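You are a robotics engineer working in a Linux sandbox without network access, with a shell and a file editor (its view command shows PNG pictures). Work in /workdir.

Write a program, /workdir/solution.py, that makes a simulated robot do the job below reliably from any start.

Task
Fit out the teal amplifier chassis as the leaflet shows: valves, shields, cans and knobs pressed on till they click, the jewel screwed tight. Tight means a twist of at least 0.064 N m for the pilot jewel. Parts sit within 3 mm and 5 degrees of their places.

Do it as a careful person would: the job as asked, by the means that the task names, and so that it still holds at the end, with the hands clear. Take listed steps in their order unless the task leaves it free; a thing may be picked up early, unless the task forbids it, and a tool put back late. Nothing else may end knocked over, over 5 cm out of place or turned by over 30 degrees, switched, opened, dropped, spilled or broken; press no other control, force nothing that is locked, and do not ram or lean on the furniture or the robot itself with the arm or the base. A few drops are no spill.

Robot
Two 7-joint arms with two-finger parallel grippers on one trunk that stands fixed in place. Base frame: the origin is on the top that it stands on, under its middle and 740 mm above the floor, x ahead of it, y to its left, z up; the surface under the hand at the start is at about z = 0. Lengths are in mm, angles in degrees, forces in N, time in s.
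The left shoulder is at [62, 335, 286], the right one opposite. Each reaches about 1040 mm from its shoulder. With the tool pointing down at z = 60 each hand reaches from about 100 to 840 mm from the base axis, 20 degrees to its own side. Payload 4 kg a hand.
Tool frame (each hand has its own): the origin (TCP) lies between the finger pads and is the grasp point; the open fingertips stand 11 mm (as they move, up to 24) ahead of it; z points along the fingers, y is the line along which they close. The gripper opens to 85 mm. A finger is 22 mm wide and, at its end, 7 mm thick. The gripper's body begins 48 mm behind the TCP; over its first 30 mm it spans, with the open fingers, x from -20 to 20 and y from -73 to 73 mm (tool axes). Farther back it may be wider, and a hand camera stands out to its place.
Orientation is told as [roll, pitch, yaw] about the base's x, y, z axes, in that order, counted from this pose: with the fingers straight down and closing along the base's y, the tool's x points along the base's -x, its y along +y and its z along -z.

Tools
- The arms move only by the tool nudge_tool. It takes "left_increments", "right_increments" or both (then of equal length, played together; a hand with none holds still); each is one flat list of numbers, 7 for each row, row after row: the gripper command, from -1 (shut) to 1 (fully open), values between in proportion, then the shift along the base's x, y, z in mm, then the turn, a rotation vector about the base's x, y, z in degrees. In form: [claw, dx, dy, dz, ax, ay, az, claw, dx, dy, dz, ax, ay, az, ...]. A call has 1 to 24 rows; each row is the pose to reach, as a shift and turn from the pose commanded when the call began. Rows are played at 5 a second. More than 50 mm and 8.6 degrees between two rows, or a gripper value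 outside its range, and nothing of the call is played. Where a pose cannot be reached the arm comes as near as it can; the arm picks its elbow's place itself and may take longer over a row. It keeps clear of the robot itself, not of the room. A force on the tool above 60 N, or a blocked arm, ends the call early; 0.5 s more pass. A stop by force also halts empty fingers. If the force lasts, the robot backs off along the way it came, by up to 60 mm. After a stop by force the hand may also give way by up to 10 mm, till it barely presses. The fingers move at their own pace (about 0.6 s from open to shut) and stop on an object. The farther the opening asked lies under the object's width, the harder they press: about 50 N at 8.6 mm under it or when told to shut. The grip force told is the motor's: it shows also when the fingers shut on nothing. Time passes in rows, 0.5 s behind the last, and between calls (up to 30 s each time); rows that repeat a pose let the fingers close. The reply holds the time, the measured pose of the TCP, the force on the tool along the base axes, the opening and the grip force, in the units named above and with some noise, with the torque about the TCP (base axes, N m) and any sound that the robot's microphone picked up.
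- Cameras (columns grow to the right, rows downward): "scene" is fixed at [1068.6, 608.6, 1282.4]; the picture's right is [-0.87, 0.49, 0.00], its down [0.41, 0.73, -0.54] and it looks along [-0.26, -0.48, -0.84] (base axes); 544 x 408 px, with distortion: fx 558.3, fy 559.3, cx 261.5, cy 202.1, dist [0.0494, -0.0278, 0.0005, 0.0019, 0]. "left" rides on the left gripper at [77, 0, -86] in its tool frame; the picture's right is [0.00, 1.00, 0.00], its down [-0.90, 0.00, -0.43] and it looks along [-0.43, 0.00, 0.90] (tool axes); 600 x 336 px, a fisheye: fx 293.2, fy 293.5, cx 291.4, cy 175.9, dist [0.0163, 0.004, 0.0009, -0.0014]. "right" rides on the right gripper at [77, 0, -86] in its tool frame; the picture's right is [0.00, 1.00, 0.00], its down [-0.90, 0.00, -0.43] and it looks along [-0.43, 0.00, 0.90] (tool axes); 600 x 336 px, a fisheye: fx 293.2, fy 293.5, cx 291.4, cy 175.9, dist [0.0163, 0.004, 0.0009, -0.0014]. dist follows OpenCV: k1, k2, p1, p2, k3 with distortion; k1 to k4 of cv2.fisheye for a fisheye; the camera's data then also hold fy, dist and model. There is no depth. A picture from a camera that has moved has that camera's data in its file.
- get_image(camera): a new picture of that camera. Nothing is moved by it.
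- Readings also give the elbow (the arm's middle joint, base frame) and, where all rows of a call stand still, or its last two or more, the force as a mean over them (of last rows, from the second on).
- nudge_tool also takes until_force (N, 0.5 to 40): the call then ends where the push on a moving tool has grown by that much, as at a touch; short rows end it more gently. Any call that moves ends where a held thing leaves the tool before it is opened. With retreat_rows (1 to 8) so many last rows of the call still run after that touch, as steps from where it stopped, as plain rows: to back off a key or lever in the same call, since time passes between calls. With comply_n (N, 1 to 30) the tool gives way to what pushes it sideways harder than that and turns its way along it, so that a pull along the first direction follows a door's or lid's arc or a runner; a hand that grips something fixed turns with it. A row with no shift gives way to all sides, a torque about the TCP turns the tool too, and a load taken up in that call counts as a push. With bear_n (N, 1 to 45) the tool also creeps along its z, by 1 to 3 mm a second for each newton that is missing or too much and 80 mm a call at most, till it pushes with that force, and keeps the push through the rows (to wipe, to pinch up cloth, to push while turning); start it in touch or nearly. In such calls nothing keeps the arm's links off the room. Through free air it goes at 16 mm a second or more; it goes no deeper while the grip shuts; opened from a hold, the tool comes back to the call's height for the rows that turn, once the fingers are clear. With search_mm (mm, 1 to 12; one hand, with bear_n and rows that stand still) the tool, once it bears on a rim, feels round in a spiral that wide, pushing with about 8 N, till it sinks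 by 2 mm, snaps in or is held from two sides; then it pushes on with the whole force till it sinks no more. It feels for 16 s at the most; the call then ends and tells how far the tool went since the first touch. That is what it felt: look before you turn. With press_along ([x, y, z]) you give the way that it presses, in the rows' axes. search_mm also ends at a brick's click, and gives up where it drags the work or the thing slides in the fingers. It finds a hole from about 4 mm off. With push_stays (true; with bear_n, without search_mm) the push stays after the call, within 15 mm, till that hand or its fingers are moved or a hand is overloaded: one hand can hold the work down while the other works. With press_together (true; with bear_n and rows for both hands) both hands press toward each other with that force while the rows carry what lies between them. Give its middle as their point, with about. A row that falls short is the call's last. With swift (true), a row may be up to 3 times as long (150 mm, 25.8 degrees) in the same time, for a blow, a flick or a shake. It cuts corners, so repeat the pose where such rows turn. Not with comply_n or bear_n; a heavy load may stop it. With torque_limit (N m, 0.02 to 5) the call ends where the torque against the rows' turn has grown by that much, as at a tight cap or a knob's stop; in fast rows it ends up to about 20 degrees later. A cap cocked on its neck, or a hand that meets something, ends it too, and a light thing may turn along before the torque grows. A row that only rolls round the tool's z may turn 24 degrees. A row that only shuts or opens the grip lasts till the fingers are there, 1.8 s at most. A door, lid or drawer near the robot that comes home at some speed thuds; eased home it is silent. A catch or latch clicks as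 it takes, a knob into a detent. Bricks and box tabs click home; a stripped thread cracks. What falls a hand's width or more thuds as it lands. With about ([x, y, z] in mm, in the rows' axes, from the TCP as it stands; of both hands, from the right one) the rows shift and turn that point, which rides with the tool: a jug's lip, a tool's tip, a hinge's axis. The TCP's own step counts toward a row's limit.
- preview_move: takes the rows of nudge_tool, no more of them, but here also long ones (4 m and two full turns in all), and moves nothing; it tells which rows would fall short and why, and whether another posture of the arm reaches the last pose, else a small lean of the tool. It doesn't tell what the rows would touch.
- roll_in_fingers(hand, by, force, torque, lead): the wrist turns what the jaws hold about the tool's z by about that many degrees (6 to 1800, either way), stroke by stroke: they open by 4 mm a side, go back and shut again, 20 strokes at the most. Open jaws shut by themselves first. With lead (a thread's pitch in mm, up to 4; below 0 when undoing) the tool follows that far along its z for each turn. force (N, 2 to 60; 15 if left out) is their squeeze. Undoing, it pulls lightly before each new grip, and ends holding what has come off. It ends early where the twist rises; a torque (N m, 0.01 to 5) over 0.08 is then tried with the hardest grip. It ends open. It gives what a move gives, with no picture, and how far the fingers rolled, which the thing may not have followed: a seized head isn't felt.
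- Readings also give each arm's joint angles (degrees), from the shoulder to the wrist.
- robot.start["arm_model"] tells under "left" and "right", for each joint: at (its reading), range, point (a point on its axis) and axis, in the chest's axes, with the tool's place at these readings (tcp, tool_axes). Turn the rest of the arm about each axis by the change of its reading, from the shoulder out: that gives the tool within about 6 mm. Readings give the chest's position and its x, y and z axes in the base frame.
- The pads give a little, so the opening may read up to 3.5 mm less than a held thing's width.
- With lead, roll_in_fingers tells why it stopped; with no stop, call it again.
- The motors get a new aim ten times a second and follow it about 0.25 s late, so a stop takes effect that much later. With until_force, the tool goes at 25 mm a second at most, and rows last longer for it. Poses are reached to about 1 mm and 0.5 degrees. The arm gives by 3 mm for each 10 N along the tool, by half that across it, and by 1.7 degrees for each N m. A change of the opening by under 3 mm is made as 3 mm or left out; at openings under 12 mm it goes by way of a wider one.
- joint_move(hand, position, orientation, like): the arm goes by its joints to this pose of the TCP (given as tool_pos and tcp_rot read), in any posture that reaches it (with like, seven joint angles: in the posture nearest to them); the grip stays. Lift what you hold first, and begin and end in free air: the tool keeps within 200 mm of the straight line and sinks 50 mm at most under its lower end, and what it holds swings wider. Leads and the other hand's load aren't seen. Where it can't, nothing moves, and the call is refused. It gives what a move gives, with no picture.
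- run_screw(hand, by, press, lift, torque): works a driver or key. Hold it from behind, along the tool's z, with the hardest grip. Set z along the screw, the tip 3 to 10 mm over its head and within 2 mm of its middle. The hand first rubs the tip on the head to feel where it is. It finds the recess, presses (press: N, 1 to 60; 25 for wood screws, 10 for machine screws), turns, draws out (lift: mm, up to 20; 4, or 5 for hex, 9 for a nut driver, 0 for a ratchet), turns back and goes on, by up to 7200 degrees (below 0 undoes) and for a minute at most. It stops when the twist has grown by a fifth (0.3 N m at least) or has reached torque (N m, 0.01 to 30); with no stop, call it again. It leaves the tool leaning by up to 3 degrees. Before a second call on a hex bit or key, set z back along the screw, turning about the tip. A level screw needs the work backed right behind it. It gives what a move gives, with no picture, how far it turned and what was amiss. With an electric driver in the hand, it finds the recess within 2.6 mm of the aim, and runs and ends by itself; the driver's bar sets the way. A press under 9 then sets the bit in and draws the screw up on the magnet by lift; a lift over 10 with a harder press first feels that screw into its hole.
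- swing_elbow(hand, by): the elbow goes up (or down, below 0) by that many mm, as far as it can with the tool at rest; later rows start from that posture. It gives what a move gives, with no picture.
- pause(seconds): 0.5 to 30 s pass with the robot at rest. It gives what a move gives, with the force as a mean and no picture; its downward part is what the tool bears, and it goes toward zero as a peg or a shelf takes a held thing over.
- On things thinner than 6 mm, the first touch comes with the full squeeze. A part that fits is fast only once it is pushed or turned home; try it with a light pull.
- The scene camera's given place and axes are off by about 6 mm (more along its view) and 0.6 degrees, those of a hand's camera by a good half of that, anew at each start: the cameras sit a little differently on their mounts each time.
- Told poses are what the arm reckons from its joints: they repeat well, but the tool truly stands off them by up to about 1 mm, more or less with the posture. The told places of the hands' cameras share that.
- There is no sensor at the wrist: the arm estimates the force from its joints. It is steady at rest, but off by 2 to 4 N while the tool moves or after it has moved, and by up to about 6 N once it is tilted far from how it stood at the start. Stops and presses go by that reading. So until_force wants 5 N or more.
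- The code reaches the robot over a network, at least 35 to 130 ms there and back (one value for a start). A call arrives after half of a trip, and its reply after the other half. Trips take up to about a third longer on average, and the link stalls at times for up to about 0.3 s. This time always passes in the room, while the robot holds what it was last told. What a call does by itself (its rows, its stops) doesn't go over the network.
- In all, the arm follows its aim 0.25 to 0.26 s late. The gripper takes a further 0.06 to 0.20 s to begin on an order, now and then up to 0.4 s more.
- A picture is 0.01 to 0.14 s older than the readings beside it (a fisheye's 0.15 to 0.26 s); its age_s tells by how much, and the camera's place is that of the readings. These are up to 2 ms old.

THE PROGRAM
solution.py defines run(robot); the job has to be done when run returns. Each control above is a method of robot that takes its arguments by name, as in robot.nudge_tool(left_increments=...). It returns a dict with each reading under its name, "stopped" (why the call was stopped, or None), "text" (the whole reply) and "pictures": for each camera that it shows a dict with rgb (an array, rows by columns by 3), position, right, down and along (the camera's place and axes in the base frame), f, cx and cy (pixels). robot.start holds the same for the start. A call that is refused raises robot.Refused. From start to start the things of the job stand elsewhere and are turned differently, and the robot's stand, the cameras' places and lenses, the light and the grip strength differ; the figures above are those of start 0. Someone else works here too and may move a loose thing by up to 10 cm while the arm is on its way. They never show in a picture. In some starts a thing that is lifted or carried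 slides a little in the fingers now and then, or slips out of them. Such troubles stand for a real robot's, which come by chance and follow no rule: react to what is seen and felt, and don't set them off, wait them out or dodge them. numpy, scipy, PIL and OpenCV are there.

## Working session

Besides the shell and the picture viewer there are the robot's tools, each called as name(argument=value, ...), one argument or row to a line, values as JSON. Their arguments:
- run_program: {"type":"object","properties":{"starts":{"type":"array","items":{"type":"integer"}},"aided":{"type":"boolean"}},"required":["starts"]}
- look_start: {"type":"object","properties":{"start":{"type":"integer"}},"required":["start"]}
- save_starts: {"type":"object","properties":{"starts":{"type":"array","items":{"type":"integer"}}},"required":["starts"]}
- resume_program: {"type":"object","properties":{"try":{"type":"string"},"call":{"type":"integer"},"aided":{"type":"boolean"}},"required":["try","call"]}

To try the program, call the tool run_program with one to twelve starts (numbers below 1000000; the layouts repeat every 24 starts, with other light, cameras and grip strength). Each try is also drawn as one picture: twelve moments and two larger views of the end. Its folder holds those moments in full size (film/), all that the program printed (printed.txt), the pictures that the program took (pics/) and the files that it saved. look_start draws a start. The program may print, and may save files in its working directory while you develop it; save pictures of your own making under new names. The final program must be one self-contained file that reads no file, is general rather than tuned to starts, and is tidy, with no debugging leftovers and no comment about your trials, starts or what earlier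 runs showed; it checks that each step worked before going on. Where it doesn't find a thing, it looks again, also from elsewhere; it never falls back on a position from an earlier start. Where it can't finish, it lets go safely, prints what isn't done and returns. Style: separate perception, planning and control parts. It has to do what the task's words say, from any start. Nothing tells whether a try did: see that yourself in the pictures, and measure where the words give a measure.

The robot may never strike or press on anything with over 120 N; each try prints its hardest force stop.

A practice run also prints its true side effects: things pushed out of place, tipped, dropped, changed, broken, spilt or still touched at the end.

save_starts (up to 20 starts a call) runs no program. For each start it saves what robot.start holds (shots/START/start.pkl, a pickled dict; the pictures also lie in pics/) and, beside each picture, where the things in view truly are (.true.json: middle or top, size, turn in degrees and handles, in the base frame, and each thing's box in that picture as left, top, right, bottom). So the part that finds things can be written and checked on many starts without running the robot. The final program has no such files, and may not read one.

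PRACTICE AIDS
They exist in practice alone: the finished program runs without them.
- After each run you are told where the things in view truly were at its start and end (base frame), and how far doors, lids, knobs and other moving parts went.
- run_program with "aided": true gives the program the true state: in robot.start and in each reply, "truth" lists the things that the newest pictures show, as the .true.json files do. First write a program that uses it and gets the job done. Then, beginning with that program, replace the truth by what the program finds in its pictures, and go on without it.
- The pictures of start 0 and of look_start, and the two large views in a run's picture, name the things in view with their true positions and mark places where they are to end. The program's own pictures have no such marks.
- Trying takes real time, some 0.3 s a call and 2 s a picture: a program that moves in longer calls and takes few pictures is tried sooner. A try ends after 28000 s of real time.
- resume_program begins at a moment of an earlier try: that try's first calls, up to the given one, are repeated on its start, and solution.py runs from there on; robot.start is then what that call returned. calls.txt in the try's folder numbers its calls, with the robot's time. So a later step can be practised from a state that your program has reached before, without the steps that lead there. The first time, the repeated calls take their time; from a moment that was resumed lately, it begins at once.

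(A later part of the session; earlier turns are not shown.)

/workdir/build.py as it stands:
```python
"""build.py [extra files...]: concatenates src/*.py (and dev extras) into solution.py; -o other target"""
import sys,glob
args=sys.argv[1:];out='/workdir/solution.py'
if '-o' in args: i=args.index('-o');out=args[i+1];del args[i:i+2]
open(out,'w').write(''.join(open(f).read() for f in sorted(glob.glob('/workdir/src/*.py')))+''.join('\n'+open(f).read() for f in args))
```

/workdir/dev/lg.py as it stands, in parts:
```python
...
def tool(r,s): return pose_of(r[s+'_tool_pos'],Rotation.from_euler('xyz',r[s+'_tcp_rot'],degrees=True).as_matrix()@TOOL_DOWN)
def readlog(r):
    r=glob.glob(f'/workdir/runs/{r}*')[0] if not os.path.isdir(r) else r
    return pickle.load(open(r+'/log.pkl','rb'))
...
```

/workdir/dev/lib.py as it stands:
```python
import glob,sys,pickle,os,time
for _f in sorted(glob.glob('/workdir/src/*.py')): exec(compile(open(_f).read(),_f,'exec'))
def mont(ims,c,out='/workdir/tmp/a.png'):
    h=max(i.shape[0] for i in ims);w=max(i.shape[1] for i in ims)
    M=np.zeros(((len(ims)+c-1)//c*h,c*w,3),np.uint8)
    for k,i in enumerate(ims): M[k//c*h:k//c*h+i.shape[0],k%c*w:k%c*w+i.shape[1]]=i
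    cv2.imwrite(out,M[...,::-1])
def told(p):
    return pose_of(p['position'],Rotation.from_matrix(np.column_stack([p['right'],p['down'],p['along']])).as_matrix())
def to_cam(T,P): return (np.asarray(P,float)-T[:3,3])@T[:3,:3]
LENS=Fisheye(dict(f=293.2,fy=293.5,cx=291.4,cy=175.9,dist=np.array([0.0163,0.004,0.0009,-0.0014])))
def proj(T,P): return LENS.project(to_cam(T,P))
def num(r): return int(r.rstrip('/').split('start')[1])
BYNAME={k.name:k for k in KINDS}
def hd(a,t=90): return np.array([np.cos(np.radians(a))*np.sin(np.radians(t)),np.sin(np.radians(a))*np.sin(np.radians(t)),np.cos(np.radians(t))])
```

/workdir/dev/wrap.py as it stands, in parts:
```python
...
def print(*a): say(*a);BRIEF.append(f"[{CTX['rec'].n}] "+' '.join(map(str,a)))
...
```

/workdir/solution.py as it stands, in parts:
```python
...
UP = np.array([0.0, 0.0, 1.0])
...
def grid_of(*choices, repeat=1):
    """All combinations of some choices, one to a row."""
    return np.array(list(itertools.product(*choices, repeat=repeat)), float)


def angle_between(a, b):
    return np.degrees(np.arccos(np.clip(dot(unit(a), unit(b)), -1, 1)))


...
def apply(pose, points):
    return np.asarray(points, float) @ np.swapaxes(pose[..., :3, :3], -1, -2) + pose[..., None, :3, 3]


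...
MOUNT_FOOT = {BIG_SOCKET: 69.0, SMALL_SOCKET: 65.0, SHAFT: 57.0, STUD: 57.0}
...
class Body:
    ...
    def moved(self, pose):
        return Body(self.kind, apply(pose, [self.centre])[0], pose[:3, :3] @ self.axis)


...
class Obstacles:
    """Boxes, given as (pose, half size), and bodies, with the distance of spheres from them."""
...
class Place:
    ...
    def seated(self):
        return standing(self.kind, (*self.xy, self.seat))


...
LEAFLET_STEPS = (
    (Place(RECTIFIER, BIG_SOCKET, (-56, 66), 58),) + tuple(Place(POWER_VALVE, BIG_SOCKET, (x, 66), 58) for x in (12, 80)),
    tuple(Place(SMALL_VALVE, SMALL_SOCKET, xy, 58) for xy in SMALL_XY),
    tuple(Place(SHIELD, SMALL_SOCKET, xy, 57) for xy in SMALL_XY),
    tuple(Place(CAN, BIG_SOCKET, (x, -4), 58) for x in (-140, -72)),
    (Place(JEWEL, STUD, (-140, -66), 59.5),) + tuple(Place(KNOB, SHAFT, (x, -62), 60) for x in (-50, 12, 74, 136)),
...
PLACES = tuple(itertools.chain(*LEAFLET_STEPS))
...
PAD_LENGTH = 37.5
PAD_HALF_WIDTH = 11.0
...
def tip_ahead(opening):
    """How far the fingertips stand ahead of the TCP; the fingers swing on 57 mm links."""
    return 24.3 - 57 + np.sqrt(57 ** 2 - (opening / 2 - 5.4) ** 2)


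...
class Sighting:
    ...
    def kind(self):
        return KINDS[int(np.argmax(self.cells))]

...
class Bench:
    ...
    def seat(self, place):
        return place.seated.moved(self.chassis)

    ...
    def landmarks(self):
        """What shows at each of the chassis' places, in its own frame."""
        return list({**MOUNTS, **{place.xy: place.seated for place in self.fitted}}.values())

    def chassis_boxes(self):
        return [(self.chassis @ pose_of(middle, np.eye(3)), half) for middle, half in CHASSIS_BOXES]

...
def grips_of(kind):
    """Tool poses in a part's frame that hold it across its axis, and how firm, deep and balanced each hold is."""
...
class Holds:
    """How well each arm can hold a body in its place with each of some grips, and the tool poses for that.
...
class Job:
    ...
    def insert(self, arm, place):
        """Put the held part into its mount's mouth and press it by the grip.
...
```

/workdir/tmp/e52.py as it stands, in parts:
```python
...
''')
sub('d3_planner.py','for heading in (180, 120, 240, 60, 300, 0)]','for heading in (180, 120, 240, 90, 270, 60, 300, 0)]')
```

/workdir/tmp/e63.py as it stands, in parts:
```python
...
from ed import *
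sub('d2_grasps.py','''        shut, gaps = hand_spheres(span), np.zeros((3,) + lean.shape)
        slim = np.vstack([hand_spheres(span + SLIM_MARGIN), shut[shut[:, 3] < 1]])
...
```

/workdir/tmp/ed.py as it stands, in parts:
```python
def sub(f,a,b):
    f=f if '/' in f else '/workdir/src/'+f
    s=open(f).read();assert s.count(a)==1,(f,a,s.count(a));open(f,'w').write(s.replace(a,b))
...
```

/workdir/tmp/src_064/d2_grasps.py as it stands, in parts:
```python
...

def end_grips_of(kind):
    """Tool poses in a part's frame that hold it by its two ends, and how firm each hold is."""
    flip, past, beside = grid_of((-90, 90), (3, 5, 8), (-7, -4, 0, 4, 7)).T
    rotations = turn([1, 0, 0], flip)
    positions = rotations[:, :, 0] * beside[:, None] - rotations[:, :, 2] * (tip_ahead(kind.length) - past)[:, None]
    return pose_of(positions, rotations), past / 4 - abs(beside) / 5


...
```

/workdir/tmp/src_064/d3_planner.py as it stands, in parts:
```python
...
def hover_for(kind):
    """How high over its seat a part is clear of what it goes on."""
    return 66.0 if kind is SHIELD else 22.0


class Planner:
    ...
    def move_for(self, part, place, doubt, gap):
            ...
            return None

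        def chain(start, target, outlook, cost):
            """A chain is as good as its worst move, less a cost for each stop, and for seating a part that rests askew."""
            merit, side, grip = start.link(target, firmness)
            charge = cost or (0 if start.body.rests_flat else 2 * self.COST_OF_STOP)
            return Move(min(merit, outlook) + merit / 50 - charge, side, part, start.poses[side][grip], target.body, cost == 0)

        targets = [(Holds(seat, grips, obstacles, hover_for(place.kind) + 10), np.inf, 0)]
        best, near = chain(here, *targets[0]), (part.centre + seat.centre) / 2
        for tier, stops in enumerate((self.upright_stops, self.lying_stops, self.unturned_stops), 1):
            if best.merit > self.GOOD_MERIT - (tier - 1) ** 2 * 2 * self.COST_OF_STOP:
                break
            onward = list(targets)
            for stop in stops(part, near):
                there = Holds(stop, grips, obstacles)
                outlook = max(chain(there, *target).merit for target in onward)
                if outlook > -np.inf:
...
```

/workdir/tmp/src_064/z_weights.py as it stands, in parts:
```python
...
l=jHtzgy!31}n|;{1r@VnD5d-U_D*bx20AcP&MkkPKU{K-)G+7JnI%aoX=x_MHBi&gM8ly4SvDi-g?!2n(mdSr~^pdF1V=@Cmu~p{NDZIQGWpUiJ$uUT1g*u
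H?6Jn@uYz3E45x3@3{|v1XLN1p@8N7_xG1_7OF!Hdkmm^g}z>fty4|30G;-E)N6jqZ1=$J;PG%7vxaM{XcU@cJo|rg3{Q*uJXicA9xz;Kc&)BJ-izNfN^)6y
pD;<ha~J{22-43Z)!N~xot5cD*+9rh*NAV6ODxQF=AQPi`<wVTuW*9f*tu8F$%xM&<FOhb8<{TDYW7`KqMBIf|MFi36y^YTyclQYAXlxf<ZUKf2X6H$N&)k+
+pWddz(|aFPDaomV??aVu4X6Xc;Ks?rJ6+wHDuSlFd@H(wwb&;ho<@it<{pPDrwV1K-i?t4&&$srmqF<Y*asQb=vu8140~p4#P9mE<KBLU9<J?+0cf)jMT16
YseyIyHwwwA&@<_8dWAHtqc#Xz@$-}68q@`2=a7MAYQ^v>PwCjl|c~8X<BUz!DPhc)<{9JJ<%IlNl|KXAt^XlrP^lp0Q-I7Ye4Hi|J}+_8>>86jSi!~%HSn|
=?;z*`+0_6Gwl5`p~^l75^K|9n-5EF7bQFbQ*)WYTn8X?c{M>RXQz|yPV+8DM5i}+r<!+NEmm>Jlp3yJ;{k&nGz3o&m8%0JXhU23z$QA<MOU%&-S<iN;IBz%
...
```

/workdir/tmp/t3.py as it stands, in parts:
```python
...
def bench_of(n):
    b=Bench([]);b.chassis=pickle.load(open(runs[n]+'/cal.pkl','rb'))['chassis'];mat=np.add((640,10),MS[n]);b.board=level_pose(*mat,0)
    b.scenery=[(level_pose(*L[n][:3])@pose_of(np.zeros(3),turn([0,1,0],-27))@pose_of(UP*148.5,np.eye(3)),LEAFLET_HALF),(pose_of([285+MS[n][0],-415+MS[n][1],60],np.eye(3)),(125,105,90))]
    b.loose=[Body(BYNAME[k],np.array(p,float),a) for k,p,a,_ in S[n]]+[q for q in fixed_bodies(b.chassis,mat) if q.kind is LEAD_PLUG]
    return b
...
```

```bash
cd /workdir && grep -n -A10 "    def chassis_boxes\|    def landmarks" solution.py; sed -n 170,175p solution.py; diff tmp/sol_053.py tmp/sol_064.py | cut -c1-160; cat > tmp/g170.py <<'E'
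import sys;sys.path.insert(0,'/workdir/tmp')
from t3 import *
b=bench_of(2)
for place in (LEAFLET_STEPS[1][2],LEAFLET_STEPS[0][0],LEAFLET_STEPS[0][1],LEAFLET_STEPS[3][0]):
    k=place.kind;grips,firm=grips_of(k);seat=b.seat(place)
    H=Holds(seat,grips,Obstacles(b.chassis_boxes()[:1],[m.moved(b.chassis) for m in b.landmarks()]),32)
    ok=np.maximum(*H.merit.values())>-np.inf
    # exact clearance of the shut pad's inner face from the solid socket
    R=place.mount.radius;top=MOUNT_FOOT[place.mount];half=k.width/2;tip=tip_ahead(k.width)
    X,Z=np.meshgrid(np.linspace(-11,11,45),tip-np.linspace(0,37.5,76));P=np.column_stack([X.ravel(),np.full(X.size,half),Z.ravel()])
    out=[]
    for g,f,o in zip(grips,firm,ok):
        if not o: continue
        Q=apply(g,P)+UP*(place.seat+k.length/2)
        over=np.hypot(Q[:,0],Q[:,1])<R+0.5
        c=(Q[over,2].min()-top) if over.any() else 99
        if c<3: out.append((int(round(angle_between(g[:3,2],-UP))),round(float(c),1),round(float(f),1)))
    print(k.name,half,R,ok.sum(),sorted(out))
E
python3 tmp/g170.py
```

```text
743:    def landmarks(self):
744-        """What shows at each of the chassis' places, in its own frame."""
745-        return list({**MOUNTS, **{place.xy: place.seated for place in self.fitted}}.values())
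746-
747:    def chassis_boxes(self):
748-        return [(self.chassis @ pose_of(middle, np.eye(3)), half) for middle, half in CHASSIS_BOXES]
749-
750-    def obstacles(self, without=None, floor=True):
751-        boxes = self.chassis_boxes() + self.scenery
752-        if floor:
753-            boxes += [(pose_of((0, 0, LEAD_THICKNESS - 500), np.eye(3)), (2000, 2000, 500)),
754-                      (shifted(self.board, UP * BOARD_HALF[2]), BOARD_HALF)]
755-            boxes += [(level_pose(*plug.at(-25)[:2], heading_of(plug.axis)), LEAD_RISE_HALF)
756-                      for plug in self.loose if plug.kind is LEAD_PLUG]
757-        bodies = [body.moved(self.chassis) for body in self.landmarks()] + [ring.moved(self.board) for ring in BOARD_RINGS]

def lying(kind, point, heading):
    return Body(kind, np.asarray(point, float) + UP * kind.width / 2, turn(UP, heading)[:, 0])


class Obstacles:
1092c1092,1095
<     """How well each arm can hold a body in its place with each of some grips, and the tool poses for that."""
---
>     """How well each arm can hold a body in its place with each of some grips, and the tool poses for that.
> 
>     The hand needs room when it is a little open. A socket may be wider than its part, so there the shut fingertips count too.
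>     """
1101c1104,1106
<         slim, gaps = hand_spheres(span + SLIM_MARGIN), np.zeros((3,) + lean.shape)
---
>         slim, shut, gaps = hand_spheres(span + SLIM_MARGIN), hand_spheres(span), np.zeros((3,) + lean.shape)
>         if body.kind.plug and body.tilt < 45:
>             slim = np.vstack([slim, shut[shut[:, 3] < 1]])
1194a1200,1203
>     def wants_rub(self, height):
>         """Whether a part without a plug may still stand on the rim. A shield forced from there would tilt its valve."""
>         return not (self.place.kind.plug or self.is_in(height + 1.6 * (self.place.kind is SHIELD)))
> 
1813c1822
<         elif not (place.kind.plug or search.is_in(height) or "snap" in arm.sounds):
---
>         elif search.wants_rub(height) and "snap" not in arm.sounds:
small valve 10.0 11.3 169 [(0, -5.0, 3.6), (0, -3.5, 3.7), (0, 1.5, 4.0), (15, -5.5, 3.8), (15, -5.5, 3.8), (15, -0.3, 4.0), (15, -0.3, 4.0), (15, 1.0, 3.9), (15, 1.0, 3.9), (15, 2.8, 3.9), (15, 2.8, 3.9), (30, -2.8, 3.5), (30, -2.8, 3.5), (30, 0.8, 3.6), (30, 0.8, 3.6), (45, -4.8, 3.2), (45, -4.8, 3.2), (45, -2.3, 2.6), (45, -2.3, 2.6), (45, 1.7, 3.7), (45, 1.7, 3.7), (45, 1.9, 1.9), (45, 1.9, 1.9), (60, -5.5, 2.6), (60, -5.5, 2.6), (60, -4.0, 1.9), (60, -4.0, 1.9), (60, -2.1, 0.1), (60, -2.1, 0.1), (60, 2.5, 2.6), (60, 2.5, 2.6)]
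rectifier valve 16.0 16.6 154 [(30, -9.1, 2.5), (30, -9.1, 2.5), (45, -5.3, 2.6), (45, -5.3, 2.6), (45, 0.7, 2.2), (45, 0.7, 2.2), (60, -5.0, 2.5), (60, -5.0, 2.5), (60, -2.5, 2.4), (60, -2.5, 2.4), (60, 1.3, -0.3), (60, 1.3, -0.3)]
power valve 18.5 16.6 174 []
capacitor can 15.75 16.6 114 [(30, -9.6, 3.3), (30, -9.6, 3.3), (30, 1.8, 3.8), (30, 1.8, 3.8), (30, 2.0, 3.9), (30, 2.0, 3.9), (45, -3.3, 3.5), (45, -3.3, 3.5), (45, 1.2, 3.8), (45, 1.2, 3.8), (60, -6.5, 3.3), (60, -6.5, 3.3), (60, -4.0, 3.3), (60, -4.0, 3.3), (60, -2.5, 2.3), (60, -2.5, 2.3), (60, 1.5, 3.8), (60, 1.5, 3.8)]
```

```bash
cd /workdir && python3 build.py -o tmp/sol_steady.py && (python3 tmp/t3.py $(seq 0 23) > tmp/plan_before.txt 2>&1 &) ; sleep 4; cd /workdir && python3 - <<'E'
import sys;sys.path.insert(0,'tmp')
from ed import *
sub('d2_grasps.py','''def end_grips_of(kind):''','''def clear_of_mount(place, grips):
    """For each grip, whether the shut pads stay above the mount, which may be wider than the part that it takes."""
    width = place.kind.width
    pad = grid_of(np.linspace(-PAD_HALF_WIDTH, PAD_HALF_WIDTH, 23), [width / 2], tip_ahead(width) - np.arange(PAD_LENGTH))
    points = apply(grips, pad)
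    over = np.hypot(points[..., 0], points[..., 1]) < place.mount.radius + 1
    return ~np.any(over & (points[..., 2] + place.kind.length / 2 < place.rim + 2.5), axis=1)


def end_grips_of(kind):''')
sub('d2_grasps.py','A socket may be wider than its part, so there the shut fingertips count too.','A holder may be wider than its part, so there the shut fingertips count too.')
sub('d3_planner.py','''        targets = [(Holds(seat, grips, obstacles, hover_for(place.kind) + 10), np.inf, 0)]
''','''        seating = Holds(seat, grips, obstacles, hover_for(place.kind) + 10)
        for merit in seating.merit.values():
            merit[~clear_of_mount(place, grips)] = -np.inf
        targets = [(seating, np.inf, 0)]
''')
E
grep -n -A4 "^def apply\|^def grid_of" solution.py; python3 - <<'E'
import sys;sys.path.insert(0,'/workdir/tmp')
from t3 import *
for p in (LEAFLET_STEPS[0][:2]+tuple(s[0] for s in LEAFLET_STEPS[1:])+LEAFLET_STEPS[-1][1:2]):
    g,_=grips_of(p.kind);t=time.time();c=clear_of_mount(p,g);print(p.kind.name,len(g),c.sum(),round(time.time()-t,3),p.rim)
E
python3 tmp/t3.py $(seq 0 23) > tmp/plan_after.txt 2>&1; sleep 5; wc -l tmp/plan_before.txt tmp/plan_after.txt; grep -c FAIL tmp/plan_before.txt tmp/plan_after.txt
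```

```text
37:def grid_of(*choices, repeat=1):
38-    """All combinations of some choices, one to a row."""
39-    return np.array(list(itertools.product(*choices, repeat=repeat)), float)
40-
41-
--
75:def apply(pose, points):
76-    return np.asarray(points, float) @ np.swapaxes(pose[..., :3, :3], -1, -2) + pose[..., None, :3, 3]
77-
78-
79-def frame_along(axis):
rectifier valve 536 356 0.02 11.0
power valve 498 498 0.007 11.0
small valve 558 286 0.007 7.0
valve shield 548 548 0.007 8.0
capacitor can 553 332 0.007 11.0
pilot jewel 480 480 0.006 8.5
control knob 504 504 0.006 12.0
Still running in the background as job /tmp/bash_jobs.1000/ffff307fa687 (pid 6635).
```

```bash
cd /workdir; wc -l tmp/plan_before.txt tmp/plan_after.txt; grep -c FAIL tmp/plan_before.txt tmp/plan_after.txt; python3 - <<'E'
import re
A=[l.split() for l in open('/workdir/tmp/plan_before.txt')];B=[l.split() for l in open('/workdir/tmp/plan_after.txt')]
for a,b in zip(A,B):
    d=[(x,y) for x,y in zip(a[2:],b[2:]) if x!=y]
    print(a[0],a[1],b[1],' | '.join(f'{x} -> {y[4:]}' for x,y in d)[:330])
E
```

```text
   22 tmp/plan_before.txt
   21 tmp/plan_after.txt
   43 total
tmp/plan_before.txt:0
tmp/plan_after.txt:0
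[536, 498, 498, 
0 30 29 
1 24 24 
2 34 34 
3 23 23 
4 33 33 
5 37 38 sma:l30/60d2(9) -> l30/60d-1(8)
6 43 44 cap:r31/60d5(7) -> r31/60d5(4)Ur0/0d98(13)
7 32 32 
8 49 49 
9 37 37 
10 20 20 
11 25 26 
12 31 31 
13 45 47 rec:r31/60d5(6) -> r34/60d2(5)
14 38 39 
15 42 42 
16 23 23 
17 40 38 
18 31 32 
19 18 18 sma:l30/60d2(7) -> l30/60d-1(6)
```

```bash
cd /workdir; cat > tmp/near.py <<'E'
import sys;sys.path.insert(0,'/workdir/dev')
from lg import *
import collections
C=collections.Counter()
for r in sorted(sum((glob.glob(f'/workdir/runs/{x}_*') for x in sys.argv[1:]),[])):
    if not os.path.exists(r+'/log.pkl'): continue
    L=readlog(r)['log'];ch=[e for e in L if 'pic' in e][-1]['chassis'];out=[]
    E=[e for e in L if 'pic' not in e]
    for i,e in enumerate(E):
        if 'snap' not in e['r']['text'].split('heard')[-1][:30] or 'heard' not in e['r']['text']: continue
        s=e['side'];T=tool(e['r'],s)
        j=next((k for k in range(i,len(E)) if E[k]['stack'].split('>')[-1].startswith('travel')),i)
        p=min(PLACES,key=lambda p:np.linalg.norm((p.seated.moved(ch).centre-(T[:3,3]+T[:3,2]*20))[:2]))
        c=p.seated.moved(ch).centre
        ts=[t for t in E[j]['r'].get('truth',[]) if np.linalg.norm((np.array(t['centre'])-c)[:2])<8 and 'chassis' not in t['name']]
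        for t in ts:
            C[t['name'],t.get('tilt')]+=1
            if (t.get('tilt') or 0)>2: out.append((e['n'],t['name'],t['tilt'],int(t['centre'][2]),'lean',int(angle_between(T[:3,2],-UP)),'z',int(T[2,3])))
    if out: print(r[-12:],out)
for k in sorted(C,key=str): print(k,C[k],end='; ')
E
python3 tmp/near.py 046 052 053 064 | cut -c1-900; echo; tail -3 tmp/plan_after.txt | cut -c1-100; grep -c FAIL tmp/plan_after.txt;  wc -l tmp/plan_after.txt
```

```text
046_start107 [(525, 'small valve', 3, 87, 'lean', 16, 'z', 94)]
052_start138 [(300, 'power valve', 5, 106, 'lean', 48, 'z', 114)]
052_start142 [(305, 'small valve', 4, 86, 'lean', 61, 'z', 101)]
053_start156 [(257, 'small valve', 3, 86, 'lean', 60, 'z', 109)]
064_start170 [(353, 'small valve', 9, 87, 'lean', 64, 'z', 77)]
('capacitor can', 0) 95; ('control knob', 0) 188; ('power valve', 0) 68; ('power valve', 1) 24; ('power valve', 2) 3; ('power valve', 5) 1; ('rectifier valve', 0) 25; ('rectifier valve', 1) 20; ('rectifier valve', 2) 3; ('small valve', 0) 163; ('small valve', 1) 104; ('small valve', 2) 17; ('small valve', 3) 2; ('small valve', 4) 1; ('small valve', 9) 1; ('valve shield', 0) 144; 

18 32 rec:r34/60d-1(3) pow:l0/0d98(13) pow:r3/90d10(6)Lr45/45d98(10) sma:l30/60d-1(6) sma:l0/90d5(5)
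19 18 rec:r31/60d5(10) pow:r29/45d98(8)Ur0/0d98(12) pow:l17/75d5(7)Ll30/60d5(11) sma:l45/45d99(9) sm
20 25 rec:r14/105d5(6)Lr30/60d5(10) pow:r0/0d98(13) pow:r30/30d98(12) sma:l45/45d99(8) sma:l0/90d5(5
0
22 tmp/plan_after.txt
```

```bash
cd /workdir && sleep 45; wc -l tmp/plan_after.txt; grep -c FAIL tmp/plan_after.txt; python3 build.py && python3 -m py_compile solution.py && cp solution.py tmp/sol_068.py && awk 'length>130' solution.py | wc -l; diff tmp/sol_064.py solution.py | cut -c1-150; ls runs | grep -E "start2(1[1-9]|[2-4][0-9])$" | wc -l; ls shots | tr '\n' ' '; pgrep -fa t3.py
```

```text
24 tmp/plan_after.txt
0
0
1066a1067,1075
> def clear_of_mount(place, grips):
>     """For each grip, whether the shut pads stay above the mount, which may be wider than the part that it takes."""
>     width = place.kind.width
>     pad = grid_of(np.linspace(-PAD_HALF_WIDTH, PAD_HALF_WIDTH, 23), [width / 2], tip_ahead(width) - np.arange(PAD_LENGTH))
>     points = apply(grips, pad)
>     over = np.hypot(points[..., 0], points[..., 1]) < place.mount.radius + 1
>     return ~np.any(over & (points[..., 2] + place.kind.length / 2 < place.rim + 2.5), axis=1)
> 
> 
1094c1103
<     The hand needs room when it is a little open. A socket may be wider than its part, so there the shut fingertips count too.
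---
>     The hand needs room when it is a little open. A holder may be wider than its part, so there the shut fingertips count too.
1290c1299,1302
<         targets = [(Holds(seat, grips, obstacles, hover_for(place.kind) + 10), np.inf, 0)]
---
>         seating = Holds(seat, grips, obstacles, hover_for(place.kind) + 10)
>         for merit in seating.merit.values():
>             merit[~clear_of_mount(place, grips)] = -np.inf
>         targets = [(seating, np.inf, 0)]
1539c1551
<     def push(self, force, floor):
---
>     def push(self, force, floor, steady=False):
1543,1544c1555,1557
<         A stretched arm is soft, and a call must not end with the tool lagging far behind its aim. So the last
<         of the force may come from a stroke that goes deeper and comes back.
---
>         A stretched arm is soft. It bends outward, which a steady push takes back, so as not to tilt what it presses on.
>         And a call must not end with the tool lagging far behind its aim, so the last of the force may come from a stroke
>         that goes deeper and comes back.
1546c1559
<         start = self.pose[:2, 3]
---
>         start = self.pose[:3, 3]
1548,1549c1561,1562
<             load, lag, skid = self.load, self.commanded[:3, 3] - self.pose[:3, 3], np.linalg.norm(self.pose[:2, 3] - start)
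<             if "snap" in self.sounds or load[2] > force - 2 or self.pose[2, 3] < floor or skid > self.MOST_SKID:
---
>             load, lag, skid = self.load, self.commanded[:3, 3] - self.pose[:3, 3], (self.pose[:3, 3] - start) * (1 - UP)
>             if "snap" in self.sounds or load[2] > force - 2 or self.pose[2, 3] < floor or np.linalg.norm(skid) > self.MOST_SKID:
1555c1568,1569
<                 step, shares = self.GIVE * (0.8 * sideways - np.clip(force - load[2] + 2, 7, 14) * UP), (0.5, 1, 1)
---
>                 step = self.GIVE * (0.8 * sideways - np.clip(force - load[2] + 2, 7, 14) * UP) - steady * skid
>                 shares = (0.5, 1, 1)
1898c1912
<         arm.push(TIP_PUSH, touch[2, 3] - 9)
---
>         arm.push(TIP_PUSH, touch[2, 3] - 9, steady=True)
0
```

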